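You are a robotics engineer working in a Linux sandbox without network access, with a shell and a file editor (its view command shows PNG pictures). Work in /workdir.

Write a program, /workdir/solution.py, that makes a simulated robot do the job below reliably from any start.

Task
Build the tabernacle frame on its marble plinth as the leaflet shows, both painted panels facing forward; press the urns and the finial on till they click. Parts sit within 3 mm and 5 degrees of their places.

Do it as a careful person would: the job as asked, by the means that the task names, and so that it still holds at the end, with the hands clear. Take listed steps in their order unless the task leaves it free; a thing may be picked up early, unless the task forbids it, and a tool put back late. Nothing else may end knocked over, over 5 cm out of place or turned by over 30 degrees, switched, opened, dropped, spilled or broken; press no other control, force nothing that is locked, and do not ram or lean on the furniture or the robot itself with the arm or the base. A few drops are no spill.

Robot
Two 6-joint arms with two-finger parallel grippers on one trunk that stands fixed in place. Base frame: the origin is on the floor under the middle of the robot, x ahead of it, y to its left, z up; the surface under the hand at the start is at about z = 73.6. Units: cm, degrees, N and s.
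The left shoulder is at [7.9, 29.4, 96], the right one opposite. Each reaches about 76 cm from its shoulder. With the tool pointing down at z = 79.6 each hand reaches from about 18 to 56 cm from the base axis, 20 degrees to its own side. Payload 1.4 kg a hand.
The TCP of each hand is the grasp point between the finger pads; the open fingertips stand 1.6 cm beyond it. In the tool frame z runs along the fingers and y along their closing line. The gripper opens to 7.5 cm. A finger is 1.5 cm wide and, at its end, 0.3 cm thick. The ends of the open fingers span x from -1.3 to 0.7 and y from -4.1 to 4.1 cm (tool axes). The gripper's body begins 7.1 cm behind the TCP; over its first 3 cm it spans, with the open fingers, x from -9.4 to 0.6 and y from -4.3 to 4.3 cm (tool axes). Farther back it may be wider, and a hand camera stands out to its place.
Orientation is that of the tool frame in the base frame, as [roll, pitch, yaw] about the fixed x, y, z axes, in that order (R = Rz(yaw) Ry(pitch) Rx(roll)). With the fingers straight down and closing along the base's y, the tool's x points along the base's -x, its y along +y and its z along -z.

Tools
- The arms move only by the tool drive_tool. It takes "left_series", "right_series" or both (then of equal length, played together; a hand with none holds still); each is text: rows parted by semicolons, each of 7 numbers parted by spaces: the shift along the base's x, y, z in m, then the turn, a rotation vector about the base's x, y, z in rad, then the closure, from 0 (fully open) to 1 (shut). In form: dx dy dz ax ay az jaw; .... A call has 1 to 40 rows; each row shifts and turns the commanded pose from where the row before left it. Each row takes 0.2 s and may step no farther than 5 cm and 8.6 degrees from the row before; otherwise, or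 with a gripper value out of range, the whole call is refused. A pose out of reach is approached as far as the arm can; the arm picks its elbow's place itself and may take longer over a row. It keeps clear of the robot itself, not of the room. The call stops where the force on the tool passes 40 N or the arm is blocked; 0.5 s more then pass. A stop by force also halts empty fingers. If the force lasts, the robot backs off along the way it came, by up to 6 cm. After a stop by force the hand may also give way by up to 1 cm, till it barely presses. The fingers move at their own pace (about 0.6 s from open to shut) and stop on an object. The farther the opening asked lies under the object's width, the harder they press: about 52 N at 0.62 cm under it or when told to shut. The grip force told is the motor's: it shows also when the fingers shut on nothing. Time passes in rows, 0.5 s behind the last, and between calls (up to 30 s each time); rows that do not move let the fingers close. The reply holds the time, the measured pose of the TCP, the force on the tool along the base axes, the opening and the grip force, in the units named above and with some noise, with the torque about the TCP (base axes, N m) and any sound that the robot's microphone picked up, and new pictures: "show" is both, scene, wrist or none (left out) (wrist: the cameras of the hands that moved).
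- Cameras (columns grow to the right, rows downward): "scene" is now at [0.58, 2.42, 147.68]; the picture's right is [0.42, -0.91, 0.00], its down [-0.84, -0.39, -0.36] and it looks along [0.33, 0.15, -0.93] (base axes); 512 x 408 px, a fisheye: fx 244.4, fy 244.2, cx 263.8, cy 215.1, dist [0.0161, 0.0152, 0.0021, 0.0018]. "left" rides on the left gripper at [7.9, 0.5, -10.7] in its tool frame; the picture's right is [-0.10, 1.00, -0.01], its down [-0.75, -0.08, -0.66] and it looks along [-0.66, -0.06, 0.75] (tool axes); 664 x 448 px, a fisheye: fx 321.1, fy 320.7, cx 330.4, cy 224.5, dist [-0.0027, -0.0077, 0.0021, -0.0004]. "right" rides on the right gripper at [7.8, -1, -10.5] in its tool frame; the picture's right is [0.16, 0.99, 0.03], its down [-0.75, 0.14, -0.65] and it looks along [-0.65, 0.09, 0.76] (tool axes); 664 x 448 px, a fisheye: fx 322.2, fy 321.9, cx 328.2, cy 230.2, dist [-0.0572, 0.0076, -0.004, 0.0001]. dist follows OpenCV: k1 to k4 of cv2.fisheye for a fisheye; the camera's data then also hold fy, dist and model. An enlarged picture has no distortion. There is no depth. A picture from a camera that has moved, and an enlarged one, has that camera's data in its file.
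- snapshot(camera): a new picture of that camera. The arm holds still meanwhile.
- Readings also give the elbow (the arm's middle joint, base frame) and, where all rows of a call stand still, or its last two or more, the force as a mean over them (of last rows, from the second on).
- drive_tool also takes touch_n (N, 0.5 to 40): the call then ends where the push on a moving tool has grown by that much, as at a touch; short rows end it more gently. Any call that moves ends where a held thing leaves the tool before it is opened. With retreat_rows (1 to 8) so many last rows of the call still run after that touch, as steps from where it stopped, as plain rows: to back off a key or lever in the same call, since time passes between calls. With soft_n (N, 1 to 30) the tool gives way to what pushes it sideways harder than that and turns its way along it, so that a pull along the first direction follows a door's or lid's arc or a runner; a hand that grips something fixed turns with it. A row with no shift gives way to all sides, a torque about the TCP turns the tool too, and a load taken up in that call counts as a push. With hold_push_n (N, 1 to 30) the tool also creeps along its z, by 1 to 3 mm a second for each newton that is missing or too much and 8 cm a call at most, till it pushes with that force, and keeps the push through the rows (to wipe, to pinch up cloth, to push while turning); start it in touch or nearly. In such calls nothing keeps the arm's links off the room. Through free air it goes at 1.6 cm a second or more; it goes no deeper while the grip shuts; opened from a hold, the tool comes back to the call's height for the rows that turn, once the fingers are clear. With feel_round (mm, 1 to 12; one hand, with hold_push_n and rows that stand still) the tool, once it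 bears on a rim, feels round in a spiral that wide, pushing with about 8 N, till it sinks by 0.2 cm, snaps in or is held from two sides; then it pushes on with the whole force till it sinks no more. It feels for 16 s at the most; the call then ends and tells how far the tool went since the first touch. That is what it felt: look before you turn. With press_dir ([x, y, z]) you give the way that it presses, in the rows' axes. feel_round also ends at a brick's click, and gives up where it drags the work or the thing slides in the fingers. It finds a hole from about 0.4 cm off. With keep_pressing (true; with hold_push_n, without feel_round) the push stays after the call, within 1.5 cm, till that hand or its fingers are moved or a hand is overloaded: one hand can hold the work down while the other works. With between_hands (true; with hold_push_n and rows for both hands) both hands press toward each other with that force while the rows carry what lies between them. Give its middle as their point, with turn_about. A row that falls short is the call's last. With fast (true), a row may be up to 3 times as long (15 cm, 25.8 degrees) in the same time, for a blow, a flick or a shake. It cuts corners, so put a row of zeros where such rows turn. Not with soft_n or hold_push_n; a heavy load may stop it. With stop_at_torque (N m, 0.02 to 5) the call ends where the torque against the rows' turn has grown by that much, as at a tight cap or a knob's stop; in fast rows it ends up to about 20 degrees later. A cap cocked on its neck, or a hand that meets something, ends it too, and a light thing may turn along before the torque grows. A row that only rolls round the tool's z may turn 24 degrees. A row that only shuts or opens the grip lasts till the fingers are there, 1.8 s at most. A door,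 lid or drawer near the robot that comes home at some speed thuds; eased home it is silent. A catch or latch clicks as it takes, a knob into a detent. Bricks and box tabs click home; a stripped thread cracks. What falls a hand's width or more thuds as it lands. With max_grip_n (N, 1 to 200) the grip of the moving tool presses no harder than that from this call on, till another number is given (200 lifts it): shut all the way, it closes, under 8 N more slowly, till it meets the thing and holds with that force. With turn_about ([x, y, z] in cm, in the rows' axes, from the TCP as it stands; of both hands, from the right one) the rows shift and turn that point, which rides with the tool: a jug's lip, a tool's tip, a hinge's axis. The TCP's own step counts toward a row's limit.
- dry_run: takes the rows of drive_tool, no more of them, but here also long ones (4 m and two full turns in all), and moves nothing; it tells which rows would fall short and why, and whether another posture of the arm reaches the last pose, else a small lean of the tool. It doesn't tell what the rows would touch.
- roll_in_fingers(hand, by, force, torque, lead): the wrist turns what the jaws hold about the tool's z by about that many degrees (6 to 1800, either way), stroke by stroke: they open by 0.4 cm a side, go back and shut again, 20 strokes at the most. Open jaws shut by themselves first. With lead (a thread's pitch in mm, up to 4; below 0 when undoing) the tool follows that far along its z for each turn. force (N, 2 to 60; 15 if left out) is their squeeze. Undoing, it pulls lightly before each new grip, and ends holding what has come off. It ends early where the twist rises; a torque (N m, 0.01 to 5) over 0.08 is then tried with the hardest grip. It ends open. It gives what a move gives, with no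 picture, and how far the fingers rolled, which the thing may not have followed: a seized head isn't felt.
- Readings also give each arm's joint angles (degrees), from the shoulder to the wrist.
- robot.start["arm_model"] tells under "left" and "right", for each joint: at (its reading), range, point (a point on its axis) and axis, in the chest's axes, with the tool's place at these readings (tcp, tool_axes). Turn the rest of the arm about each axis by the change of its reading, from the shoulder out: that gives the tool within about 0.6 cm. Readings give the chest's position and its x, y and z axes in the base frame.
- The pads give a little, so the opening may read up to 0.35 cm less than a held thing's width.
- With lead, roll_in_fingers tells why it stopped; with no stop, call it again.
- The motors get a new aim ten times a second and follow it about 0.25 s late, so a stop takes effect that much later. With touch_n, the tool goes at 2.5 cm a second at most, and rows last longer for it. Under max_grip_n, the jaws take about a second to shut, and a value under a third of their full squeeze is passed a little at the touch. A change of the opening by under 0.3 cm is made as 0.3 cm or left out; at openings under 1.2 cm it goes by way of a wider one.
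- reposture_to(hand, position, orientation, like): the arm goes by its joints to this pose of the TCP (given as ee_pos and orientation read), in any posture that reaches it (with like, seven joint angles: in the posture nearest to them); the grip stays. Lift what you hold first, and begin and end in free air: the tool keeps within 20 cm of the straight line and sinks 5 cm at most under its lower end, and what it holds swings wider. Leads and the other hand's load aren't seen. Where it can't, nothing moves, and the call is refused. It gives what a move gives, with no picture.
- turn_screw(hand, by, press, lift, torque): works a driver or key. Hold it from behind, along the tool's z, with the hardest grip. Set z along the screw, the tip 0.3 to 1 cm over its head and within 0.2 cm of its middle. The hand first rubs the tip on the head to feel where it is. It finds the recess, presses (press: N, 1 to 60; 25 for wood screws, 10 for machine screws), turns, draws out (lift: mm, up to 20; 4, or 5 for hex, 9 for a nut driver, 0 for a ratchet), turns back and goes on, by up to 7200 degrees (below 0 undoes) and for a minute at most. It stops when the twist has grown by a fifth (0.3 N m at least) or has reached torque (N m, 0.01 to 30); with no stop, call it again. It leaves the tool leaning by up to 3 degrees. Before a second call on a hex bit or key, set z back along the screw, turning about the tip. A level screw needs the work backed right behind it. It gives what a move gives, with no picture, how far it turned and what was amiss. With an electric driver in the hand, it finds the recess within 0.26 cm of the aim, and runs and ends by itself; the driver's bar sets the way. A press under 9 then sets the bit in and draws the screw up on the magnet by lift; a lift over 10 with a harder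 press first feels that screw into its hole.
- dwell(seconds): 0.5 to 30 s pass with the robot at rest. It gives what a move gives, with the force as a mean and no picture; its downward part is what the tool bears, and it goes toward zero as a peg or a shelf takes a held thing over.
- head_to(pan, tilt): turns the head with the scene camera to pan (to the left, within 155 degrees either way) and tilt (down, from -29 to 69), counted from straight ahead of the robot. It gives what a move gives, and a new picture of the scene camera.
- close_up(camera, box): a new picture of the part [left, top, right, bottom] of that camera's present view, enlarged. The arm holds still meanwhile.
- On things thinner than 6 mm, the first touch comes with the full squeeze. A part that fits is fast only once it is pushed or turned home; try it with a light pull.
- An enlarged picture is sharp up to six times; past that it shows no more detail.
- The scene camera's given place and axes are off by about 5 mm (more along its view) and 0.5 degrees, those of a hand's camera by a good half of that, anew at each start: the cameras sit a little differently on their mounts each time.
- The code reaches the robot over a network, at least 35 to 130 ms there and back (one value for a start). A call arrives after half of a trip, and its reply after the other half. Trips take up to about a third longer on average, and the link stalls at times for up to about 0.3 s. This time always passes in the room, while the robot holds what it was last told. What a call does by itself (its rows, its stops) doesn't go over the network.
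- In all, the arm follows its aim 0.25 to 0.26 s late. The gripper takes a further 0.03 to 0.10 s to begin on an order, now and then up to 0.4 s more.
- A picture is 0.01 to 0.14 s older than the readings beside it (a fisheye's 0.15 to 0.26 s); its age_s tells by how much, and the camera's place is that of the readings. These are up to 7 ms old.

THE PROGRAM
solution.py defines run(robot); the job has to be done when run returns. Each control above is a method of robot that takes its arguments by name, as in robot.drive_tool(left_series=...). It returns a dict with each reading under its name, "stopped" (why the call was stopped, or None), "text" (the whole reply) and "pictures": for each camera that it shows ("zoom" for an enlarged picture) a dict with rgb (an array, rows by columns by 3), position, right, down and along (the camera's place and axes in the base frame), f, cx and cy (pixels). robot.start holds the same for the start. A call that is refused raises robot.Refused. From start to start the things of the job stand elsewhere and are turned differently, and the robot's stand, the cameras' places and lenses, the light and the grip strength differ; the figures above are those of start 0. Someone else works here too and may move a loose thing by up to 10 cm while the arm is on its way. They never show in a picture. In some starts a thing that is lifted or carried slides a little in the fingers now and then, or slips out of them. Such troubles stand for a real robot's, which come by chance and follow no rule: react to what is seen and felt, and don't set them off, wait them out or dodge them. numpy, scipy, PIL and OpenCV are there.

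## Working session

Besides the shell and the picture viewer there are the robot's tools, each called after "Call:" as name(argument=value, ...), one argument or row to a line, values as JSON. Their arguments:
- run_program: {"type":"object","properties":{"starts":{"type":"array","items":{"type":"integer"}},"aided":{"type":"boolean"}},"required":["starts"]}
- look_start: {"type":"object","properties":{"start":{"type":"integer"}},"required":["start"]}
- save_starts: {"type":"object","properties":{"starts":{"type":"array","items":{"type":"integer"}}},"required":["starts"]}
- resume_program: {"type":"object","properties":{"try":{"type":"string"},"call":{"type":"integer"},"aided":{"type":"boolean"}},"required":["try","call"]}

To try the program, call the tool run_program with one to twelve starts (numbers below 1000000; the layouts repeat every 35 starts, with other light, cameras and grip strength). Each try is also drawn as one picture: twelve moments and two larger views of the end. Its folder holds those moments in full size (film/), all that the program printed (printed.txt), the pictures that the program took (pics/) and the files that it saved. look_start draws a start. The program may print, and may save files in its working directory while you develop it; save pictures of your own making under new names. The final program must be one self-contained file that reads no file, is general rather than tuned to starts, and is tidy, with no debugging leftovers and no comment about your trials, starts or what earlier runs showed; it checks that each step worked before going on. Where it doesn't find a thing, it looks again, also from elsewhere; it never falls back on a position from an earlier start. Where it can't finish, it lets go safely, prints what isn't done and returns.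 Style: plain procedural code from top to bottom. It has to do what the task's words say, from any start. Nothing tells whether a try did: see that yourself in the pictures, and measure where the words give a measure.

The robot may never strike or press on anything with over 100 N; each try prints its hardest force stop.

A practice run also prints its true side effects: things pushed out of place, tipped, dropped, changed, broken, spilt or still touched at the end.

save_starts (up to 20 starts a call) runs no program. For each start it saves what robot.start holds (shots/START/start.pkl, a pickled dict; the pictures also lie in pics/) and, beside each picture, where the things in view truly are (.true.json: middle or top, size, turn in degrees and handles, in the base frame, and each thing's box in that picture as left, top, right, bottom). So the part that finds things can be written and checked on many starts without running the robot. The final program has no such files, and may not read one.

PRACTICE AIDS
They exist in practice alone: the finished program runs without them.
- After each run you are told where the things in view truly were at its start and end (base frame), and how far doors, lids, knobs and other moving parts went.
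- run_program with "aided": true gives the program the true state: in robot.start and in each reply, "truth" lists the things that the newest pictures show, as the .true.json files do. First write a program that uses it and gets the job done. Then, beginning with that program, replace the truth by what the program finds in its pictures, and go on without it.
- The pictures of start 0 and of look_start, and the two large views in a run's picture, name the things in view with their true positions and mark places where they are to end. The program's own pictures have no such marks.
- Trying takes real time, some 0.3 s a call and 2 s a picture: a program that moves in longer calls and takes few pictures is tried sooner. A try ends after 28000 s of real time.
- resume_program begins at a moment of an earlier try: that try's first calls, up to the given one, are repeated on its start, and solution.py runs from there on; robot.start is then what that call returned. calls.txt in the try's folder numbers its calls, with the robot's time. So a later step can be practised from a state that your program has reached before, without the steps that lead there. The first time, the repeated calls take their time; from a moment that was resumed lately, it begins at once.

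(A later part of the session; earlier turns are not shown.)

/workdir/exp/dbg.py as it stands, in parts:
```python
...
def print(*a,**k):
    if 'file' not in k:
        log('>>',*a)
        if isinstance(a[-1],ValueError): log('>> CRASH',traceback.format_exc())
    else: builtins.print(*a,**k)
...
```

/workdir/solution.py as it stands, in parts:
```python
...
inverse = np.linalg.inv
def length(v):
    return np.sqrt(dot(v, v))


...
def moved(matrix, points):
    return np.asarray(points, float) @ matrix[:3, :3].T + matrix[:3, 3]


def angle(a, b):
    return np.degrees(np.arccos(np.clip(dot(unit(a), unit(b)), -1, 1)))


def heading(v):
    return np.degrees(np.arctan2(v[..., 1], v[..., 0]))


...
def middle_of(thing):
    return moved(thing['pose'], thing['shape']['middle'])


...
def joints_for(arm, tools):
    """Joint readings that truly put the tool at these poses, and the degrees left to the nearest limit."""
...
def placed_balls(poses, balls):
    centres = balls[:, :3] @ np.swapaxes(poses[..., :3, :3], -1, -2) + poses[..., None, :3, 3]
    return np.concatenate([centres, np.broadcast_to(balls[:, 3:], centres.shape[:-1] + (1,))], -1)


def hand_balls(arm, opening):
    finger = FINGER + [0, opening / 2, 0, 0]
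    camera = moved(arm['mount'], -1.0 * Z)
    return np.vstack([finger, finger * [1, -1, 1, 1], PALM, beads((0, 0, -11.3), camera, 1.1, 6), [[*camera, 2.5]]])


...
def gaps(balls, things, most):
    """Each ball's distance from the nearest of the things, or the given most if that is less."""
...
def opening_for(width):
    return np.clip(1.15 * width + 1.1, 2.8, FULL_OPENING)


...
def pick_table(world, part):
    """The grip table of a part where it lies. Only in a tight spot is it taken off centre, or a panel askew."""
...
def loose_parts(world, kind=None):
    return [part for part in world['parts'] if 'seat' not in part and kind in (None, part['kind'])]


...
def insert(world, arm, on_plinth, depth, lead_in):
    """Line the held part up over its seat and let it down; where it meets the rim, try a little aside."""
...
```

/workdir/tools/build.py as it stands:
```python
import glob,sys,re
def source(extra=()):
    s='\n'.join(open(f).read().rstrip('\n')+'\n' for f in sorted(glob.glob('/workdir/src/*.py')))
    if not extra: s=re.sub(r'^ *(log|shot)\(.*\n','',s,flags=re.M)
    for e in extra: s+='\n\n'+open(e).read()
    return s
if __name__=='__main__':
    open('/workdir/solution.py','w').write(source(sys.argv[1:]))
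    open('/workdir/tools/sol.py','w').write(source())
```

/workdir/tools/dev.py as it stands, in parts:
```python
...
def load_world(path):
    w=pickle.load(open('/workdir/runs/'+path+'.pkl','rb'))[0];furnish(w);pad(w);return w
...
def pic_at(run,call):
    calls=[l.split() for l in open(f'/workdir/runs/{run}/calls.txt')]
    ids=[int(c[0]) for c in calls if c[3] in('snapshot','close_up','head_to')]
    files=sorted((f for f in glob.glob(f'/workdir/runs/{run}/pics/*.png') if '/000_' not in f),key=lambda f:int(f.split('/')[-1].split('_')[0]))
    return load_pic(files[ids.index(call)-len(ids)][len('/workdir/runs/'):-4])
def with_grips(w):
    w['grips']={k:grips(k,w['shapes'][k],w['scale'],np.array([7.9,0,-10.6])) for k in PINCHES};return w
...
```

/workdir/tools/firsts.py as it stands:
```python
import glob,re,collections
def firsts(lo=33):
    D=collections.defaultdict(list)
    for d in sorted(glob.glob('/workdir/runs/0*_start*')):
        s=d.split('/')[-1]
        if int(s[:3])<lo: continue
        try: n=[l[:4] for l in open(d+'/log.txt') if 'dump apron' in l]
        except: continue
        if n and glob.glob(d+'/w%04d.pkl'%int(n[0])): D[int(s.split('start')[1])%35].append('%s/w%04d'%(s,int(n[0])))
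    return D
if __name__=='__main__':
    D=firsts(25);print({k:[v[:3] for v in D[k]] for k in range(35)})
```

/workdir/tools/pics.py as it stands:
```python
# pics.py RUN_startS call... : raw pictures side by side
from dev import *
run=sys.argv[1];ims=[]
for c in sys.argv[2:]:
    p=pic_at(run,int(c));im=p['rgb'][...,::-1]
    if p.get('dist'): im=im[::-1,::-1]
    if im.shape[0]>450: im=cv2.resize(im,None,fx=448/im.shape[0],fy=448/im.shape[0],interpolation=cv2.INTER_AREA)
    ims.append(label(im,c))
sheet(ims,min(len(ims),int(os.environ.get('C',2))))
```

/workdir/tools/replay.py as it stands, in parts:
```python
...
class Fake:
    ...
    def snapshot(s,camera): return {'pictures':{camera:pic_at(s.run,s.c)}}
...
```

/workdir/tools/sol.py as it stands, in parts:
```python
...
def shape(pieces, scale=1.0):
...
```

```bash
cd /workdir && python - <<'EOF'
import cv2,numpy as np
a=cv2.imread('runs/076_start222/pics/398_right.png')[::-1,::-1];b=cv2.imread('runs/076_start222/pics/399_zoom.png');b=cv2.resize(b,None,fx=448/b.shape[0],fy=448/b.shape[0],interpolation=cv2.INTER_AREA)
cv2.imwrite('v/a.png',np.hstack([a,b]))
EOF
grep -c . /dev/null; for f in runs/0{34,35,41,43,46,47,48,49,50,53,56,60}*/log.txt; do n=$(grep -c "== landscape.*False" $f); m=$(grep -c "== landscape.*True" $f); k=$(grep -c "landscape did not stay" $f); s=$(echo $f | sed 's/.*start//;s/.log.txt//'); [ $((n+m)) -gt 0 ] && echo "$((s%35)) $(echo $f | cut -c6-8) $n/$k $(grep '== landscape' $f | awk '{printf "%s%s:%s ",substr($6,1,1),$5,substr($7,1,1)}')"; done | sort -n | awk '{printf "%s | ",$0} END{print ""}'
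```

```text
0
0 034 1/0 r14:F l7:T  | 0 050 1/0 r14:F l7:T  | 1 034 0/0 l11:T  | 1 050 3/0 r8:F r8:F r14:F l7:T  | 2 047 0/0 r8:T  | 3 041 0/0 r9:T  | 3 049 0/0 r9:T  | 4 047 0/0 r8:T  | 5 047 0/0 l12:T  | 6 041 1/0 r17:F l8:T  | 6 050 1/0 r17:F l8:T  | 7 047 0/0 r9:T  | 8 047 0/0 r12:T  | 9 035 1/0 r18:F l8:T  | 9 050 1/0 r18:F l8:T  | 10 043 0/0 r12:T  | 10 048 0/0 r12:T  | 10 056 1/0 r8:F l8:T  | 10 060 1/0 r8:F l8:T  | 11 048 0/0 l13:T  | 12 047 1/0 r15:F r8:T  | 12 060 1/0 r15:F r8:T  | 13 047 2/0 r9:F r14:F l7:T  | 13 056 1/0 r9:F  | 13 060 2/0 r9:F r14:F l7:T  | 14 035 1/0 r17:F l7:T  | 14 050 1/0 r17:F l7:T  | 15 043 1/0 r16:F l7:T  | 15 046 1/0 r16:F l7:T  | 15 046 1/0 r16:F l7:T  | 15 049 1/0 r16:F l7:T  | 16 048 0/0 r8:T  | 17 035 1/0 r17:F l8:T  | 17 050 1/0 r17:F l8:T  | 18 048 0/0 r8:T  | 19 048 0/0 r7:T  | 20 041 1/0 r16:F l8:T  | 20 043 1/0 r16:F l8:T  | 20 046 1/0 r16:F l8:T  | 20 049 1/0 r16:F l8:T  | 21 048 1/0 r8:F r8:T l8:T  | 21 056 1/0 r8:F r8:T  | 21 060 1/0 r8:F r8:T  | 22 034 1/0 r16:F l8:T  | 22 050 1/0 r16:F l8:T  | 23 041 1/0 r17:F  | 23 043 1/0 r24:F  | 23 046 1/0 r25:F  | 23 046 2/0 r24:F r17:F l10:T  | 23 049 2/0 r26:F r18:F l11:T  | 24 034 1/0 r16:F l7:T  | 24 053 1/0 r16:F l7:T  | 25 035 1/0 r17:F l10:T  | 25 053 1/0 r17:F r10:T  | 26 035 1/0 r16:F l8:T  | 26 041 1/0 r16:F l8:T  | 26 043 1/0 r16:F l8:T  | 26 049 1/0 r8:F l8:T  | 26 056 1/0 r8:F l8:T  | 26 060 1/0 r8:F l9:T  | 27 035 1/1 r25:F l12:T  | 27 041 0/0 l32:T l15:T  | 27 043 0/0 l51:T  | 27 046 1/0 l35:F l10:T  | 27 049 2/0 l31:F l46:F l10:T  | 28 048 0/0 r9:T  | 29 034 1/0 r15:F l7:T  | 29 053 1/0 r15:F l7:T  | 30 034 0/0 r8:T  | 30 053 0/0 r8:T  | 31 041 1/0 r16:F r9:T r12:T  | 31 049 1/0 r22:F r9:T  | 32 035 0/0 r8:T  | 32 053 0/0 r8:T  | 32 056 0/0 r8:T  | 32 060 0/0 r8:T  |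 33 034 0/0 r12:T  | 33 053 0/0 r12:T  | 33 056 0/0 r12:T  | 33 060 0/0 r12:T  | 34 034 0/0 l10:T  | 34 053 0/0 l10:T  | 
```

View /workdir/v/a.png

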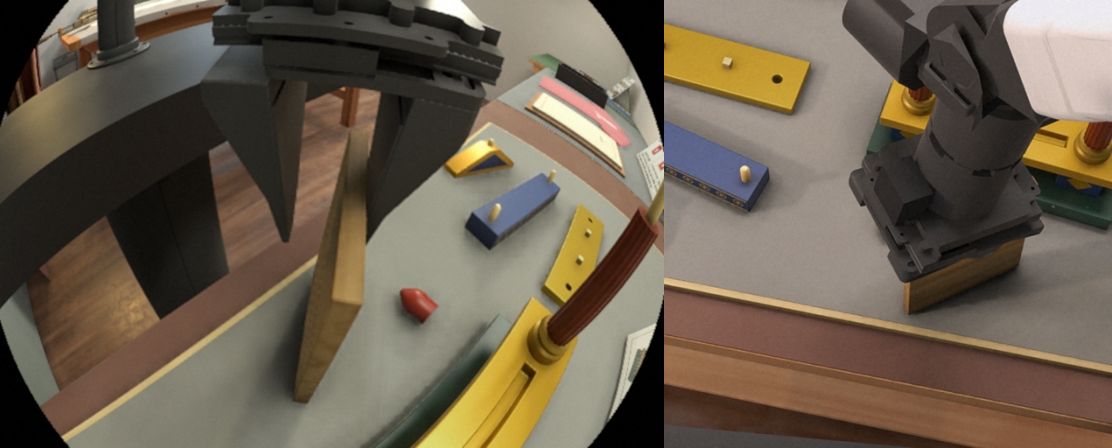

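```bash
cd /workdir && cat > exp/measure.py <<'EOF'
import numpy as np


def show(reply, text):
    truth = reply["truth"]
    truth = truth["things"] if isinstance(truth, dict) else truth
    for t in truth:
        if "landscape" in t["name"]:
            print(text, t["centre"], t["yaw"], t["tilt"], t["foot_top_z"])


def run(robot):
    def jaw(w):
        r = robot.drive_tool(right_series="; ".join(["0 0 0 0 0 0 %.4f" % (1 - w / 7.5)] * 3), max_grip_n=200)
        show(robot.snapshot(camera="right"), "%.1f %.2f %s %s" % (w, r["right_grip_width"], r["right_ee_pos"], r["right_orientation"]))
    r = robot.start
    show(robot.snapshot(camera="right"), "%.2f %s %s" % (r["right_grip_width"], r["right_ee_pos"], r["right_orientation"]))
    for _ in range(3):
        robot.dwell(seconds=0.5)
        show(robot.snapshot(camera="right"), "dwell")
    for w in (2.8, 1.4, 2.8, 0, 1.43, 2.8, 0, 1.43, 2.8):
        jaw(w)
EOF
cp exp/measure.py solution.py
```

```text
(no output)
```

Call:
resume_program(
  try="075_start222",
  call=356,
  aided=true,
)

```text
start 222: the program ran to its end; ended at 728 s after 25 calls; force stops 0; side effects: tb picture is still touched; picture: runs/077_start222/film.png
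truly, at the start (base frame, cm): marble plinth middle [43.3, -8.3, 76.1], turned -103.0 degrees; blue pedestal middle [50.8, -22.2, 76.9], turned -120.0 degrees; column base middle [47.5, -29.1, 75.7], turned 31.0 degrees; red column middle [45.5, -35.8, 80.0], turned -24.0 degrees; column capital middle [33.7, -45.8, 75.3], turned 149.0 degrees; blue pedestal middle [21.7, -34.0, 76.4], turned -91.0 degrees; column base middle [55.4, -37.7, 75.7], turned -161.0 degrees; red column middle [44.8, -39.5, 80.0], turned 51.0 degrees; column capital middle [45.1, -48.5, 75.3], turned -2.0 degrees; blue apron panel middle [54.7, -10.3, 76.2], turned 83.0 degrees; gilt sill middle [30.6, -0.9, 75.1], turned -97.0 degrees; landscape panel middle [51.6, -42.1, 80.7], turned 4.0 degrees; blue frieze middle [41.5, 19.0, 76.5], turned 68.0 degrees; gilt cornice middle [50.8, 18.2, 75.4], turned 78.0 degrees; gilt pediment middle [35.2, 24.3, 76.7], turned -121.0 degrees; gilt urn middle [31.5, -25.6, 75.6], turned 169.0 degrees
truly, at the end (base frame, cm): marble plinth middle [43.3, -8.3, 76.1], turned -103.0 degrees; blue pedestal middle [44.9, -1.5, 78.8], turned -13.0 degrees; column base middle [45.0, -1.5, 81.5], turned -146.0 degrees; red column middle [45.0, -1.5, 87.3], turned -73.0 degrees; column capital middle [33.7, -45.8, 75.3], turned 149.0 degrees; column base middle [41.7, -15.1, 81.5], turned -90.0 degrees; red column middle [41.7, -15.1, 87.2], turned 87.0 degrees; column capital middle [45.1, -48.5, 75.3], turned -2.0 degrees; blue apron panel middle [43.3, -8.3, 77.5], turned -104.0 degrees; gilt sill middle [43.3, -8.3, 79.8], turned -103.0 degrees; landscape panel middle [32.3, -5.6, 80.7], turned 120.0 degrees; blue frieze middle [41.5, 19.0, 76.5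], turned 68.0 degrees; gilt cornice middle [50.8, 18.2, 75.4], turned 78.0 degrees; gilt pediment middle [35.2, 24.3, 76.7], turned -121.0 degrees; gilt urn middle [31.5, -25.6, 75.6], turned 169.0 degrees; red finial middle [36.4, 0.1, 75.5], turned 66.0 degrees
1.44 [31.97, -5.64, 85.45] [179.5, 10.3, -57.8] [31.8, -5.9, 80.7] 120.0 0 [74.6, 86.7]
dwell [31.7, -5.9, 80.7] 120.0 0 [74.6, 86.7]
dwell [31.8, -5.9, 80.7] 120.0 0 [74.6, 86.7]
dwell [31.8, -5.9, 80.7] 120.0 0 [74.6, 86.7]
2.8 2.84 [31.97, -5.63, 85.45] [179.5, 10.3, -57.8] [31.8, -5.9, 80.7] 120.0 0 [74.6, 86.7]
1.4 1.44 [32.03, -5.66, 85.38] [179.7, 10.2, -57.8] [31.8, -5.9, 80.7] 120.0 0 [74.6, 86.7]
2.8 2.84 [32.03, -5.66, 85.37] [179.7, 10.2, -57.8] [31.8, -5.9, 80.7] 120.0 0 [74.6, 86.7]
0.0 0.86 [32.02, -5.66, 85.37] [179.7, 10.2, -57.8] [31.9, -5.9, 80.7] 120.0 0 [74.6, 86.7]
1.4 1.44 [32.02, -5.66, 85.37] [179.7, 10.2, -57.8] [31.8, -5.9, 80.7] 120.0 1 [74.6, 86.7]
2.8 2.84 [32.02, -5.66, 85.37] [179.7, 10.2, -57.8] [31.8, -5.9, 80.7] 120.0 0 [74.6, 86.7]
0.0 0.86 [32.02, -5.66, 85.37] [179.7, 10.2, -57.8] [31.9, -5.9, 80.7] 120.0 0 [74.6, 86.7]
1.4 1.44 [32.02, -5.66, 85.37] [179.7, 10.2, -57.8] [31.8, -5.9, 80.7] 120.0 0 [74.6, 86.7]
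2.8 2.84 [32.02, -5.66, 85.37] [179.7, 10.2, -57.8] [32.3, -5.6, 80.7] 120.0 5 [74.6, 86.8]
```

```bash
cd /workdir && cp final_072.py solution.py && python - <<'EOF'
import cv2,numpy as np,glob,sys
sys.path.insert(0,'tools')
fs=sorted(glob.glob('runs/077_start222/pics/*right.png'))
from dev import pic_at
ims=[pic_at('075_start222',351)['rgb'][::-1,::-1,::-1]]+[cv2.imread(fs[k])[::-1,::-1] for k in (0,3,4,7,9)]
cv2.imwrite('v/a.png',np.hstack([im[60:430,220:440] for im in ims]))
EOF
```

```text
(no output)
```

View /workdir/v/a.png

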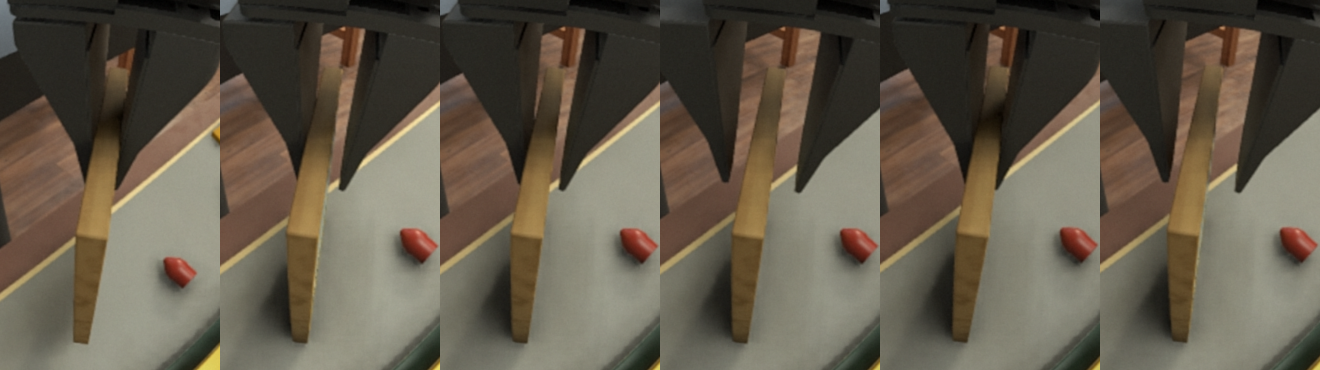

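```bash
cd /workdir && cat > exp/measure.py <<'EOF'
import numpy as np


def state(reply):
    truth = reply["truth"]
    truth = truth["things"] if isinstance(truth, dict) else truth
    return next(t for t in truth if "landscape" in t["name"])


def run(robot):
    def jaw(ws, first="0 0 0", **k):
        rows = ["%s 0 0 0 %.4f" % ("0 0 0" if i else first, 1 - w / 7.5) for i, w in enumerate(ws)]
        r = robot.drive_tool(right_series="; ".join(rows), **k)
        return state(r if r.get("truth") else robot.snapshot(camera="right"))
    robot.snapshot(camera="right")
    full = dict(max_grip_n=200)
    ways = {
        "as now": [([1.43] * 3, full), ([2.8] * 3, full)],
        "no limit word": [([1.43] * 3, {}), ([2.8] * 3, {})],
        "pause": [([1.43] * 12, full), ([2.8] * 3, full)],
        "steps": [([1.43] * 3, full), (list(np.repeat([1.78, 2.12, 2.46, 2.8], 4)), full)],
    }
    for rounds in range(2):
        for name, way in ways.items():
            out = []
            for _ in range(8):
                jaw([1.43] * 3)
                jaw([0] * 3, **full)
                out.append("".join(str(int(jaw(ws, **k)["tilt"])) for ws, k in way))
            print(name, *out, jaw([1.43] * 3)["centre"])
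EOF
cp exp/measure.py solution.py
```

```text
(no output)
```

Call:
resume_program(
  try="075_start222",
  call=356,
  aided=true,
)

```text
start 222: the program ran to its end; ended at 1140 s after 265 calls; force stops 0; side effects: the hand isn't clear of tb picture; picture: runs/078_start222/film.png
truly, at the start (base frame, cm): marble plinth middle [43.3, -8.3, 76.1], turned -103.0 degrees; blue pedestal middle [50.8, -22.2, 76.9], turned -120.0 degrees; column base middle [47.5, -29.1, 75.7], turned 31.0 degrees; red column middle [45.5, -35.8, 80.0], turned -24.0 degrees; column capital middle [33.7, -45.8, 75.3], turned 149.0 degrees; blue pedestal middle [21.7, -34.0, 76.4], turned -91.0 degrees; column base middle [55.4, -37.7, 75.7], turned -161.0 degrees; red column middle [44.8, -39.5, 80.0], turned 51.0 degrees; column capital middle [45.1, -48.5, 75.3], turned -2.0 degrees; blue apron panel middle [54.7, -10.3, 76.2], turned 83.0 degrees; gilt sill middle [30.6, -0.9, 75.1], turned -97.0 degrees; landscape panel middle [51.6, -42.1, 80.7], turned 4.0 degrees; blue frieze middle [41.5, 19.0, 76.5], turned 68.0 degrees; gilt cornice middle [50.8, 18.2, 75.4], turned 78.0 degrees; gilt pediment middle [35.2, 24.3, 76.7], turned -121.0 degrees; gilt urn middle [31.5, -25.6, 75.6], turned 169.0 degrees
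truly, at the end (base frame, cm): marble plinth middle [43.3, -8.3, 76.1], turned -103.0 degrees; column base middle [45.0, -1.5, 81.5], turned -146.0 degrees; red column middle [45.0, -1.5, 87.3], turned -73.0 degrees; column base middle [41.7, -15.1, 81.5], turned -90.0 degrees; red column middle [41.7, -15.1, 87.2], turned 87.0 degrees; gilt sill middle [43.3, -8.3, 79.8], turned -103.0 degrees; landscape panel middle [31.8, -5.9, 80.7], turned 120.0 degrees; blue frieze middle [41.5, 19.0, 76.5], turned 68.0 degrees; gilt cornice middle [50.8, 18.2, 75.4], turned 78.0 degrees; gilt pediment middle [35.2, 24.3, 76.7], turned -121.0 degrees; gilt urn middle [31.5, -25.6, 75.6], turned 169.0 degrees; red finial middle [36.4, 0.1, 75.5], turned 66.0 degrees; gilding work board middle [51.9, -10.0, 74.9], turned -97.0 degrees; tabernacle frame leaflet middle [67.5, -11.8, 87.9], turned -97.0 degrees
as now 00 10 00 10 00 00 00 00 [31.8, -5.9, 80.7]
no limit word 10 00 10 00 00 10 00 10 [31.8, -5.9, 80.7]
pause 00 00 00 00 00 00 00 00 [31.8, -5.9, 80.7]
steps 00 00 10 00 00 00 00 10 [31.8, -5.9, 80.7]
as now 00 00 00 10 10 11 10 01 [31.8, -5.9, 80.7]
no limit word 00 00 00 00 00 00 10 00 [31.8, -5.9, 80.7]
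pause 00 00 00 00 00 00 00 00 [31.8, -5.9, 80.7]
steps 15 10 00 10 00 00 04 10 [31.8, -5.9, 80.7]
```

```bash
cd /workdir && cp final_072.py solution.py
```

```text
(no output)
```

```bash
cd /workdir; cd tools; sed -n '606,640p' ../runs/075_start225/calls.txt | awk '{printf "%s:%s(%s) ",$1,substr($4,1,2),$2}'; echo; C=2 python pics.py 075_start225 $(sed -n '608,627p' ../runs/075_start225/calls.txt | awk '$4=="snapshot"{printf "%s ",$1}' | awk '{print $(NF-1),$NF}'); ls -d ../runs/049*; for f in ../runs/049_start*/log.txt; do s=$(echo $f | sed 's/.*start//;s/.log.txt//'); [ $((s%35)) = 15 ] && grep -A26 -m1 "== finial" $f | cut -c1-170; done
```

```text
606:dr(1138.0) 607:dr(1139.4) 608:dr(1140.8) 609:dr(1143.7) 610:sn(1143.8) 611:cl(1144.0) 612:dr(1150.2) 613:dr(1157.8) 614:sn(1157.8) 615:dr(1159.4) 616:dr(1161.6) 617:dr(1162.9) 618:sn(1163.0) 619:dr(1164.5) 620:dr(1167.3) 621:dr(1168.4) 622:dr(1169.8) 623:dr(1171.2) 624:dr(1172.6) 625:dr(1173.9) 626:dr(1176.9) 627:dr(1183.7) 628:cl(1183.8) 629:cl(1183.8) 630:cl(1183.9) 631:cl(1184.0) 632:cl(1184.0) 633:cl(1184.1) 634:cl(1184.1) 635:cl(1184.2) 636:cl(1184.3) 637:cl(1186.3) 638:cl(1186.4) 639:cl(1186.5) 640:cl(1186.5) 
../runs/049_start143
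../runs/049_start155
../runs/049_start160
../runs/049_start163
../runs/049_start166
../runs/049_start167
../runs/049_start171
 537 1068s == finial 77 right False w1.9 tilt 44 34
 538 1071s       d r F 31 [ 41.95   4.52 -55.44] miss [0.08 0.23 0.24] 0.5 [-4. -1.  0.] [ 9. 62. 59. 12. 93. 16.] 
 539 1072s   look right [ 9. 62. 59. 12. 94. 16.] m0.95 d0.12 a0.12
 540 1073s       d r F 8 [ 2.85 -0.31 -3.13] miss [ 0.08  0.07 -0.01] 0.4 [-10.  -1.   1.] [ 9. 75. 41. 17. 94. 16.] 
 541 1074s   look right [ 9. 75. 41. 17. 94. 16.] m0.97 d0.22 a0.13
 542 1074s       d r F 4 [ 0.46  0.06 -0.11] miss [0.01 0.01 0.2 ] 0.3 [-10.  -2.   2.] [ 9. 77. 36. 20. 94. 17.] 
 543 1075s       d r F 4 [-0.01 -0.01 -0.2 ] miss [0.2  0.05 0.3 ] 0.2 [-3.  0.  1.] [ 9. 78. 34. 21. 94. 17.] 
 544 1076s       d r F 4 [-0.2  -0.05 -0.3 ] miss [ 0.14 -0.03  0.11] 0.5 [9. 1. 1.] [ 9. 78. 36. 20. 95. 17.] 
 545 1078s    ! stopped in row 3 (right hand): the held thing left the tool; the commanded pose is now the measured one ['stopped in row 3 (right hand): the held thing le
 545 1078s       d r F 3 [0. 0. 0.] miss [ 0.1  -0.05 -0.01] 0.6 [0. 0. 1.] [ 9. 77. 37. 18. 95. 17.] 
 545 1078s >> Setback: the right arm was stopped in row 3 (right hand): the held thing left the tool; the commanded pose is now the measured one
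 546 1079s       d r F 4 [0. 0. 0.] miss [-0.   -0.01 -0.01] 0.0 [ 0. -0.  0.] [ 9. 77. 37. 18. 95. 17.] 
 547 1080s       d r F 4 [0. 0. 0.] miss [0. 0. 0.] 0.0 [-0.  0. -0.] [ 9. 77. 37. 18. 95. 17.] 
 548 1081s       d r F 3 [0. 0. 0.] miss [ 0.02  0.05 -0.02] 0.2 [ 6.  1. -1.] [ 9. 77. 38. 18. 95. 17.] 
 549 1081s       d r F 3 [0. 0. 0.] miss [0.02 0.03 0.24] 0.2 [-5. -0.  1.] [ 9. 77. 37. 19. 94. 17.] 
 550 1083s       d r F 12 [-2.72 -0.27  3.8 ] miss [-0.18 -0.18 -0.71] 1.0 [ 8.  1. -1.] [ 9. 64. 56. 14. 95. 17.] 
 551 1086s       d r F 31 [-42.59  -3.79  54.69] miss [0.28 0.05 0.54] 0.9 [ 0. -1.  0.] [ 17. -34.  74.  49.  91.   0.] 
 560 1091s   find ['finial'] [('finial', 0.91, 86)] missing []
 560 1092s dump finial
 560 1094s == finial 38 right False w1.9 tilt 44 44
 561 1098s       d r F 31 [ 41.3    3.8  -55.65] miss [-0.17  0.23  0.31] 0.6 [-1.  1.  0.] [10. 61. 62. 10. 92.  1.] 
 562 1099s   look right [10. 61. 62. 10. 92.  1.] m0.95 d0.10 a0.07
 563 1100s       d r F 4 [ 0.2  -0.38 -0.32] miss [-0.08 -0.05 -0.22] 0.3 [-5. -0.  0.] [ 9. 62. 61. 11. 92.  1.] 
 564 1101s       d r F 8 [ 3.02  0.31 -2.71] miss [0.1  0.07 0.14] 0.4 [-12.  -2.   1.] [ 9. 74. 42. 16. 92.  1.] 
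 565 1101s   look right [ 9. 74. 42. 16. 92.  1.] m0.95 d0.11 a0.08
 566 1102s       d r F 4 [ 0.27  0.12 -0.29] miss [ 0.05 -0.1   0.07] 0.2 [-13.  -2.   1.] [ 9. 76. 39. 18. 92.  1.] 
 567 1103s       d r F 3 [0. 0. 0.] miss [-0.05  0.02 -0.11] 0.4 [-7. -1.  1.] [ 9. 77. 38. 19. 92.  1.] 
```

View /workdir/v/a.png

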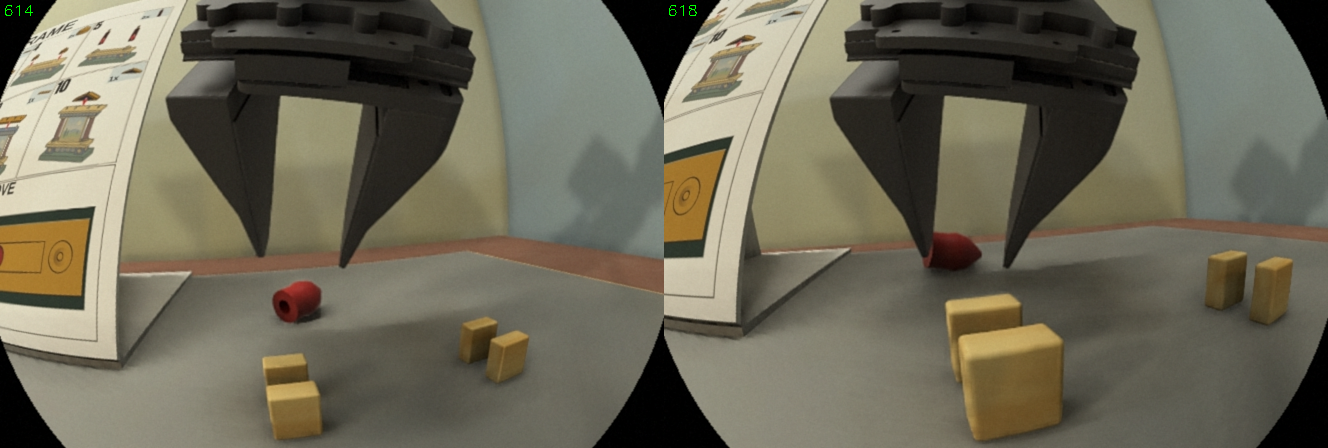

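```bash
cd /workdir && cat src/60_arm.py src/62_body.py
```

```text
# ---------------------------------------------------------------- arms
# An arm's true pose differs from its readings. The model of that difference has 23 numbers: shift and turn
# of the foot, six joint offsets, four sags, shift and turn of the camera's mount, and reach lost at full stretch.
# What the latest picture shows beyond that model is the trim, which holds till the arm travels on.

ERROR_SPREAD = np.repeat([2.5, 1.5, 3.0, 0.4, 0.3, 0.4, 0.5], [3, 3, 6, 4, 3, 3, 1])
STIFFNESS = np.repeat([122, 17.5], 3)  # N cm per degree
FULL_OPENING = 7.5


def make_arm(start, name):
    model = start['arm_model'][name]
    real = length(np.array(model['axis'])) > 0.5
    point, axis, at = (np.array(model[key])[real] for key in ('point', 'axis', 'at'))
    tool_axes = np.array(model['tool_axes'])
    upper, fore = point[2] - point[1], point[3] - point[2]
    drop = point[4] - point[3] - dot(point[4] - point[3], axis[4]) * axis[4]
    arm = {'name': name, 'side': np.sign(axis[0][2]), 'limits': np.array(model['range'])[real],
           'foot': np.array([*point[0][:2], point[1][2]]) + start['chest position'],
           'links': [length((point[1] - point[0])[:2]), length(upper), length(fore), length(drop)],
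           'crook': at[2] - angle(upper, fore), 'tip': tool_axes @ (model['tcp'] - point[3] - drop),
           'errors': 0 * ERROR_SPREAD, 'trim': np.eye(4), 'sightings': [], 'held': None, 'pressed': None,
           'opening': FULL_OPENING, 'grey': np.zeros(2, np.float32)}
    read_arm(arm, start)
    arm['aim'] = arm['read']
    arm['mount'] = inverse(arm['read']) @ camera_pose(start['pictures'][name])
    return arm


def read_arm(arm, reply):
    name = arm['name']
    axes = Rotation.from_euler('xyz', reply[name + '_orientation'], degrees=True).as_matrix()
    arm['read'] = pose(axes, reply[name + '_ee_pos'])
    arm['joints'] = solve_joints(arm, arm['read'])[0]
    arm['width'] = reply[name + '_grip_width']
    carry_along(arm)


def carry_along(arm):
    if arm['held']:
        arm['held']['pose'] = tool_pose(arm) @ arm['held']['in_hand']


def hinge(offset, axis, degrees):
    """Poses that shift and then turn about a coordinate axis, one for each angle."""
    matrix = np.tile(shift(offset), np.shape(degrees) + (1, 1))
    i, j = (axis + 1) % 3, (axis + 2) % 3
    matrix[..., i, i] = matrix[..., j, j] = np.cos(np.radians(degrees))
    matrix[..., j, i] = np.sin(np.radians(degrees))
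    matrix[..., i, j] = -matrix[..., j, i]
    return matrix


def link_poses(arm, joints):
    """Poses of the six links and of the tool, as the readings would give them."""
    (out, upper, fore, drop), side, q = arm['links'], arm['side'], np.moveaxis(joints, -1, 0)
    steps = [hinge(arm['foot'], 2, side * q[0]), hinge(out * X, 1, q[1]), hinge(upper * Z, 1, q[2] - arm['crook']),
             hinge(fore * Z, 1, q[3] + arm['crook']), hinge(drop * Z, 0, side * (q[4] - 90)),
             hinge(0 * Z, 2, side * q[5]), shift(arm['tip'])]
    return list(itertools.accumulate(steps, np.matmul))


def solve_joints(arm, tools):
    """Joint angles at which the readings give these tool poses, and the cosine of the elbow's bend."""
    (out, upper, fore, drop), side = arm['links'], arm['side']
    x, z = tools[..., :3, 0], tools[..., :3, 2]
    wrist = tools[..., :3, 3] - tools[..., :3, :3] @ arm['tip'] - arm['foot']
    radial = unit(wrist * [1, 1, 0])
    swing = np.arcsin(np.clip(dot(z, np.cross(Z, radial)), -1, 1))
    pitch = np.pi - np.arctan2(dot(z, radial), -z[..., 2])
    far, high = dot(wrist, radial) - out - drop * np.sin(pitch), wrist[..., 2] - drop * np.cos(pitch)
    stretch = (far ** 2 + high ** 2 - upper ** 2 - fore ** 2) / (2 * upper * fore)
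    bend = np.arccos(np.clip(stretch, -1, 1))
    shoulder = np.arctan2(far, high) - np.arctan2(fore * np.sin(bend), upper + fore * np.cos(bend))
    elbow = bend + np.radians(arm['crook'])
    unrolled = radial * np.cos(pitch)[..., None] - Z * np.sin(pitch)[..., None]
    roll = np.arctan2(dot(np.cross(unrolled, x), z), dot(unrolled, x))
    joints = [side * np.radians(heading(radial)), shoulder, elbow, pitch - shoulder - elbow,
              np.pi / 2 - side * swing, side * roll]
    return np.degrees(np.stack(joints, -1)), stretch


def joint_errors(arm, joints, errors):
    links = link_poses(arm, joints)
    weight = links[5][..., :3, 3] + 4 * links[5][..., :3, 2]
    wrong = np.zeros(np.shape(joints)) + errors[6:12]
    for k, axis, lever in ((1, 1, 30), (2, 1, 30), (3, 1, 12), (4, 0, 12)):
        torque = np.cross(weight - links[k][..., :3, 3], -Z)
        wrong[..., k] += errors[11 + k] * dot(torque, links[k][..., :3, axis]) / lever
    return wrong


def foot_error(arm, errors):
    return arm['trim'] @ shift(errors[:3]) @ turn(errors[3:6], arm['foot'])


def least_bend(joints, errors):
    """A foot that seems to stand forward lends a straight arm no reach: the elbow seems to keep this much bend."""
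    lost = (0.48 * errors[9] + errors[22]) * np.cos(np.radians(joints[..., 0]))
    return 22.6 * np.sqrt(np.maximum(lost, 1e-6))


def with_bend(arm, joints, bend):
    return joints + np.multiply.outer(bend + arm['crook'] - joints[..., 2], [0, -0.5, 1, -0.5, 0, 0])


def true_links(arm, joints, errors=None):
    errors = arm['errors'] if errors is None else errors
    foot, least = foot_error(arm, errors), least_bend(joints, errors)
    bend = np.maximum(joints[..., 2] - arm['crook'], least / np.sqrt(2))
    seeming = with_bend(arm, joints, np.hypot(bend, least ** 2 / bend / 2))
    return [foot @ link for link in link_poses(arm, seeming + joint_errors(arm, joints, errors))]


def true_mount(arm, errors=None):
    errors = arm['errors'] if errors is None else errors
    return arm['mount'] @ shift(errors[16:19]) @ turn(errors[19:22])


def tool_pose(arm):
    return true_links(arm, arm['joints'])[-1]


def joints_for(arm, tools):
    """Joint readings that truly put the tool at these poses, and the degrees left to the nearest limit."""
    joints, stretch = solve_joints(arm, inverse(foot_error(arm, arm['errors'])) @ tools)
    joints = joints - joint_errors(arm, joints - arm['errors'][6:12], arm['errors'])
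    seeming, least = np.maximum(joints[..., 2] - arm['crook'], 0), least_bend(joints, arm['errors'])
    spare = np.sqrt(np.maximum(seeming ** 2 - least ** 2, 0))
    joints = with_bend(arm, joints, (np.hypot(seeming, least) + spare) / 2)
    room = np.minimum(joints - arm['limits'][:, 0], arm['limits'][:, 1] - joints).min(-1)
    return joints, np.where(stretch < 1, np.minimum(room, spare - 8), -90)


def overdrive(arm, joints, points, force=-Z):
    """Degrees by which the joints' command must lead for a point of the hand to exert a force."""
    torques = [dot(np.cross(points - link[..., :3, 3], force), link[..., :3, axis]) * (1 if axis == 1 else arm['side'])
               for link, axis in zip(true_links(arm, joints), (2, 1, 1, 1, 0, 2))]
    return np.stack(torques, -1) / STIFFNESS


def misfits(arm, errors, sightings):
    """How far the model's camera poses lie from those that the pictures gave, in units of their noise.

    Sightings from much the same posture count as one.
    """
    seen, joints, weights = (np.array([s[key] for s in sightings]) for key in ('pose', 'joints', 'weight'))
    model = true_links(arm, joints, errors)[-1] @ true_mount(arm, errors)
    turns = Rotation.from_matrix(seen[:, :3, :3] @ model[:, :3, :3].transpose(0, 2, 1)).as_rotvec()
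    misses = np.einsum('nij,nj->ni', weights, np.hstack([seen[:, :3, 3] - model[:, :3, 3], turns]))
    discount = (1 + dot(misses, misses) / 16) ** 0.3 * np.sqrt((cdist(joints, joints) < 12).sum(1))
    return np.append(misses / discount[:, None], errors / ERROR_SPREAD)


def calibrate(arm):
    arm['trim'] = np.eye(4)
    arm['errors'] = least_squares(lambda errors: misfits(arm, errors, arm['sightings']), arm['errors'],
                                  x_scale=ERROR_SPREAD, ftol=1e-3).x

# ---------------------------------------------------------------- clearance
# The arms are covered with balls (x, y, z, radius); the fingers' balls are tight, the others generous.

def beads(a, b, radius, count):
    return table(np.linspace(a, b, count), radius)


def finger_balls():
    rows = []
    for z in (1.52, 1.25, 0.85, 0.35, -0.3, -1.1, -2, -3.2, -4.6, -6):
        low, high, thick = (np.interp(z, FINGER_SECTIONS[:, 0], column) for column in FINGER_SECTIONS.T[1:])
        rows.append(beads((low + thick / 2, thick / 2, z), (high - thick / 2, thick / 2, z), thick / 2, 4))
    return np.vstack(rows)


# Along a finger: z, its range in x, and its thickness.
FINGER_SECTIONS = np.array([(-6, -9.2, 1.1, 3), (-4.8, -8.5, 1.1, 3), (-3.4, -4.4, 1, 2.9), (-2, -3.2, 0.95, 2),
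                            (0, -1.6, 0.75, 1.1), (1.7, -0.55, 0.55, 0.3)])
FINGER_SHAPES = {side: shape([piece([np.array([(x, side * y, z) for z, low, high, thick in FINGER_SECTIONS
                                               for x in (low, high) for y in (0, thick)])])]) for side in ENDS}
FINGER = finger_balls()
PALM = np.vstack([beads((-8.2, y, -8), (-0.6, y, -8), 2.1, 4) for y in (-2.8, -0.9, 0.9, 2.8)]
                 + [beads((-7.4, 0, -11.5), (-4.4, 0, -11.5), 3.7, 2)])
LINK_BALLS = [beads(-5 * Z, 0 * Z, 5.5, 2), beads(4 * Z, 26.4 * Z, 5.2, 6), beads((-5.8, 0, 1.4), 25.2 * Z, 4.4, 7),
              np.vstack([beads((-3, 0, 3.5), (-7.5, 0, 7.4), 4, 3)]), beads(-Z, 2 * Z, 3.9, 2)]


def placed_balls(poses, balls):
    centres = balls[:, :3] @ np.swapaxes(poses[..., :3, :3], -1, -2) + poses[..., None, :3, 3]
    return np.concatenate([centres, np.broadcast_to(balls[:, 3:], centres.shape[:-1] + (1,))], -1)


def hand_balls(arm, opening):
    finger = FINGER + [0, opening / 2, 0, 0]
    camera = moved(arm['mount'], -1.0 * Z)
    return np.vstack([finger, finger * [1, -1, 1, 1], PALM, beads((0, 0, -11.3), camera, 1.1, 6), [[*camera, 2.5]]])


def arm_balls(arm, joints, opening):
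    links = true_links(arm, joints)
    return np.concatenate([placed_balls(link, balls) for link, balls in zip(links, LINK_BALLS)]
                          + [placed_balls(links[-1], hand_balls(arm, opening))], -2)


def gaps(balls, things, most):
    """Each ball's distance from the nearest of the things, or the given most if that is less."""
    centres, radii = np.ascontiguousarray(balls.reshape(-1, 4)[:, :3].T), balls[..., 3].ravel()
    found = np.full(len(radii), float(most))
    low, high = centres - radii - most, centres + radii + most
    for thing in things:
        form, corners = thing['shape'], moved(thing['pose'], thing['shape']['corners'])
        overlap = (low < corners.max(0)[:, None]) & (high > corners.min(0)[:, None])
        near = np.flatnonzero(overlap[0] & overlap[1] & overlap[2])
        local = thing['pose'][:3, :3].T @ (centres[:, near] - thing['pose'][:3, 3:])
        for planes, box in zip(form['planes'], form['boxes'][..., None]) if len(near) else ():
            apart = np.sqrt((np.maximum(np.maximum(box[0] - local, local - box[1]), 0) ** 2).sum(0))
            nearer = np.flatnonzero(apart - radii[near] < found[near])
            by_planes = (planes[:, :3] @ local[:, nearer] + planes[:, 3:]).max(0)
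            apart = np.where(by_planes > 0, np.maximum(by_planes, apart[nearer]), by_planes)
            found[near[nearer]] = np.minimum(found[near[nearer]], apart - radii[near[nearer]])
    return found.reshape(balls.shape[:-1])


def ball_gaps(balls, others, most):
    flat = balls.reshape(-1, 4)
    apart, nearest = cKDTree(others[:, :3]).query(flat[:, :3], distance_upper_bound=most + 11)
    return np.minimum(apart - np.append(others[:, 3], 0)[nearest] - flat[:, 3], most).reshape(balls.shape[:-1])
```

```bash
cd /workdir && python tools/build.py >/dev/null; md5sum solution.py; sed -n 1,39p tools/dev.py; cat tools/ed.py tools/allreal.sh; ls tools; cat > tools/t.py <<'EOF'
from dev import *
w=with_grips(load_world('049_start155/w0537'))
p=loose_parts(w,'finial')[0];arm=w['arms'][1]
print(middle_of(p),heading(p['pose'][:3,2]),heading(middle_of(p)-arm['foot']),length((middle_of(p)-arm['foot'])[:2]))
G=w['grips']['finial'];c,t=pick_table(w,p)
for k in np.argsort(c[1]+G[2])[:8]:
    T=t[1,k];loc=inverse(p['pose'])@T
    b=placed_balls(T,hand_balls(arm,opening_for(G[1][k])))
    print('%.1f %.1f w%.1f'%(c[1,k],G[2][k],G[1][k]),'tilt %.0f'%angle(T[:3,2],-Z),'y-axis vs part %.0f, incl %.0f'%(90-angle(loc[:3,1],Z),90-angle(T[:3,1],Z)),'mid in tool',moved(inverse(T),middle_of(p)).round(2),'gap %.2f'%gaps(b,[p],3).min(),joints_for(arm,T)[0].round(),joints_for(arm,T)[1].round(1))
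EOF
cd tools; python t.py
```

```text
466a952555fcb2ef46f48f94116b66f1  solution.py
import sys,pickle,os,time,json,glob; sys.path.insert(0,'/workdir/tools')
import build; open('/workdir/tools/sol.py','w').write(build.source())
from sol import *
import sol,lay
np.set_printoptions(precision=2,suppress=True,linewidth=200)
KIND={'marble plinth':'plinth','blue pedestal':'pedestal','column base':'base','red column':'column','column capital':'capital','blue apron panel':'apron','gilt sill':'sill','landscape panel':'landscape','blue frieze':'frieze','gilt cornice':'cornice','gilt pediment':'pediment','gilt urn':'urn','red finial':'finial'}
SC=np.load('/workdir/v/scales.npy')*.9955
PIECES=kit_pieces()
def true_things(truth,s):
    out=[]
    for t in truth:
        if t['tilt'] or t['name'] not in KIND: continue
        k=KIND[t['name']];sh=shape(PIECES[k],SC[s%35])
        out.append(dict(kind=k,shape=sh,pose=shift(t['centre'][:2]+[t['foot_top_z'][0]])@turn(t['yaw']*Z)))
    return out
def rgb_of(view):
    return np.clip(view['rgb']-30,0,255).astype(np.uint8)
def draw(view,things,occ,sc=1):
    im=cv2.resize(rgb_of(view)[...,::-1],None,fx=sc,fy=sc,interpolation=cv2.INTER_CUBIC)
    for t in things:
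        p,_,w,_=seen_contour(view,t,occ)
        for u,k in zip(project(view,p),w): cv2.circle(im,tuple(np.round(((u+.5)*sc-.5)*8).astype(int)),4,(0,255,0) if k>.5 else (255,0,255),-1,cv2.LINE_AA,3)
    return im
def sheet(ims,cols,out='/workdir/v/a.png'):
    h=max(i.shape[0] for i in ims);w=max(i.shape[1] for i in ims)
    M=np.zeros((h*((len(ims)+cols-1)//cols),w*cols,3),np.uint8)
    for k,i in enumerate(ims): M[k//cols*h:k//cols*h+i.shape[0],k%cols*w:k%cols*w+i.shape[1]]=i
    cv2.imwrite(out,M)
def label(im,t): 
    im=np.ascontiguousarray(im);cv2.putText(im,str(t),(3,15),0,.5,(0,0,0),3);cv2.putText(im,str(t),(3,15),0,.5,(0,255,0));return im
def load_world(path):
    w=pickle.load(open('/workdir/runs/'+path+'.pkl','rb'))[0];furnish(w);pad(w);return w
def pad(w):
    for a in w['arms']:
        if len(a['errors'])<23:
            a['errors']=np.append(a['errors'],0)
            if a['sightings']: calibrate(a)
def load_pic(path):
    p=json.load(open('/workdir/runs/'+path+'.json'));p['rgb']=cv2.imread('/workdir/runs/'+path+'.png')[...,::-1];return p
import re
def sub(f,a,b):
    import glob
    f=glob.glob('/workdir/src/'+f+'*')[0] if '/' not in f else '/workdir/'+f
    s=open(f).read();assert s.count(a)==1,(f,s.count(a),a);open(f,'w').write(s.replace(a,b))
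def fn(name,new):
    """replace a top-level function in src"""
    import glob
    for f in glob.glob('/workdir/src/*.py'):
        s=open(f).read();m=re.search(r'^def %s\(.*?(?=\n\n\n|\Z)'%name,s,re.S|re.M)
        if m:
            t=s[:m.start()]+new.strip('\n')+s[m.end():] if new.strip() else s[:m.start()]+s[m.end():].lstrip('\n')
            open(f,'w').write(t.rstrip('\n')+'\n');return
    raise KeyError(name)
cd /workdir/tools; export OMP_NUM_THREADS=1 OPENBLAS_NUM_THREADS=1; (python allreal.py $(seq 0 17) > /tmp/a.txt 2>&1 &  sleep 3; python allreal.py $(seq 18 34) > /tmp/b.txt 2>&1; wait); cat /tmp/a.txt /tmp/b.txt
allplan.sh
allreal.py
allreal.sh
aprons.py
armfit.py
ba.py
bav.py
build.py
capyaw.py
cover.py
crop.py
dev.py
dims.py
e.py
ed.py
ends.py
errfit.py
ext.py
fin.py
firsts.py
gap.py
heldset.py
heldstat.py
hov.py
lay.py
leaf.py
lg.sh
mkworlds.py
mont.py
offs.py
outstat.py
panelplan.py
peek.py
pegstat.py
pics.py
play.py
pressstat.py
refind.py
rel.py
relook.py
relstat.py
replay.py
resid.py
rp.sh
seatstat.py
slants.py
slants2.py
sol.py
stack.py
sum.py
surveys.py
t.py
t1.py
t2.py
tfind.py
theld.py
tipstat.py
tplan.py
tr.py
tt.py
why.py
why2.py
x.sh
zoomfit.pyTraceback (most recent call last):
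  File "/workdir/tools/t.py", line 2, in <module>
    w=with_grips(load_world('049_start155/w0537'))
                 ~~~~~~~~~~^^^^^^^^^^^^^^^^^^^^^^
  File "/workdir/tools/dev.py", line 32, in load_world
    w=pickle.load(open('/workdir/runs/'+path+'.pkl','rb'))[0];furnish(w);pad(w);return w
                  ~~~~^^^^^^^^^^^^^^^^^^^^^^^^^^^^^^^^^^^
FileNotFoundError: [Errno 2] No such file or directory: '/workdir/runs/049_start155/w0537.pkl'
```

```bash
cd /workdir/tools; ls ../runs/049_start155/w05* ../runs/049_start155/k05[34]*; grep -n "dump" ../runs/049_start155/log.txt | tail -8; cat allreal.py
```

```text
../runs/049_start155/k0535.pkl
../runs/049_start155/k0539.pkl
../runs/049_start155/k0541.pkl
../runs/049_start155/w0505.pkl
../runs/049_start155/w0536.pkl
../runs/049_start155/w0560.pkl
../runs/049_start155/w0582.pkl
703: 536 1063s dump finial
723: 560 1092s dump finial
751: 582 1128s dump finial
786: 607 1181s dump press finial
808: 622 1261s dump urn
845: 651 1321s dump press urn
861: 664 1377s dump urn
898: 690 1431s dump press urn
# allreal.py LAYOUTS : plan the whole job offline from the latest real first dump of each layout
from dev import *
from firsts import firsts
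D=firsts(25)
for s in sys.argv[1:]:
    s,k=(list(map(int,s.split(':')))+[1])[:2]
    path=D[s][-k]
    try: w=with_grips(load_world(path))
    except Exception as e: print(s,'bad',e);continue
    w.update(ghosts=[],failures=[],chance=np.random.default_rng(0));w.setdefault('rearward',X);the_plinth(w);t0=time.time()
    line=f"{s:2d} {path[:3]}:"
    for seat in open_seats(w):
        kind=seat[0];at=seat_pose(w,seat)
        c=loose_parts(w,kind);txt=''
        p=c[0] if c else dict(kind=kind,shape=w['shapes'][kind],pose=at)
        if not c: txt='-'
        else:
          for _ in range(6):
            try: mv=plan_rescue(w) or plan_step(w,seat)
            except Setback: txt+=f"{'PICK' if not np.isfinite(pick_table(w,p)[0]).any() else 'LINK'}!!";break
            sl=length(turn_between(mv['tool'],max(mv['part']['pose']@symmetries(mv['part']['kind'])@mv['grip'],key=lambda t:np.trace(t[:3,:3].T@mv['tool'][:3,:3]))))
            if mv['part']['kind']!=kind or sl>8 or mv['cost']>(24 if mv['final'] else 32):
                txt+=f"{'' if mv['part']['kind']==kind else '('+mv['part']['kind'][:4]+')'}{mv['arm']['name'][0]}{'p' if mv['width']<.81 and mv['part']['kind']!='apron' else ''}{'/%.0f/'%sl if sl>1 else ''}{mv['cost']:.0f}"+'+'*(not mv['final'])
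            mv['part']['pose']=mv['place']
            if mv['final']: p=mv['part'];break
        if not c: w['parts'].append(p)
        p['pose']=at;p['seat']=seat
        if txt: line+=' '+kind[:5]+':'+txt
    print(line,'%.0fs'%(time.time()-t0),flush=True)
```

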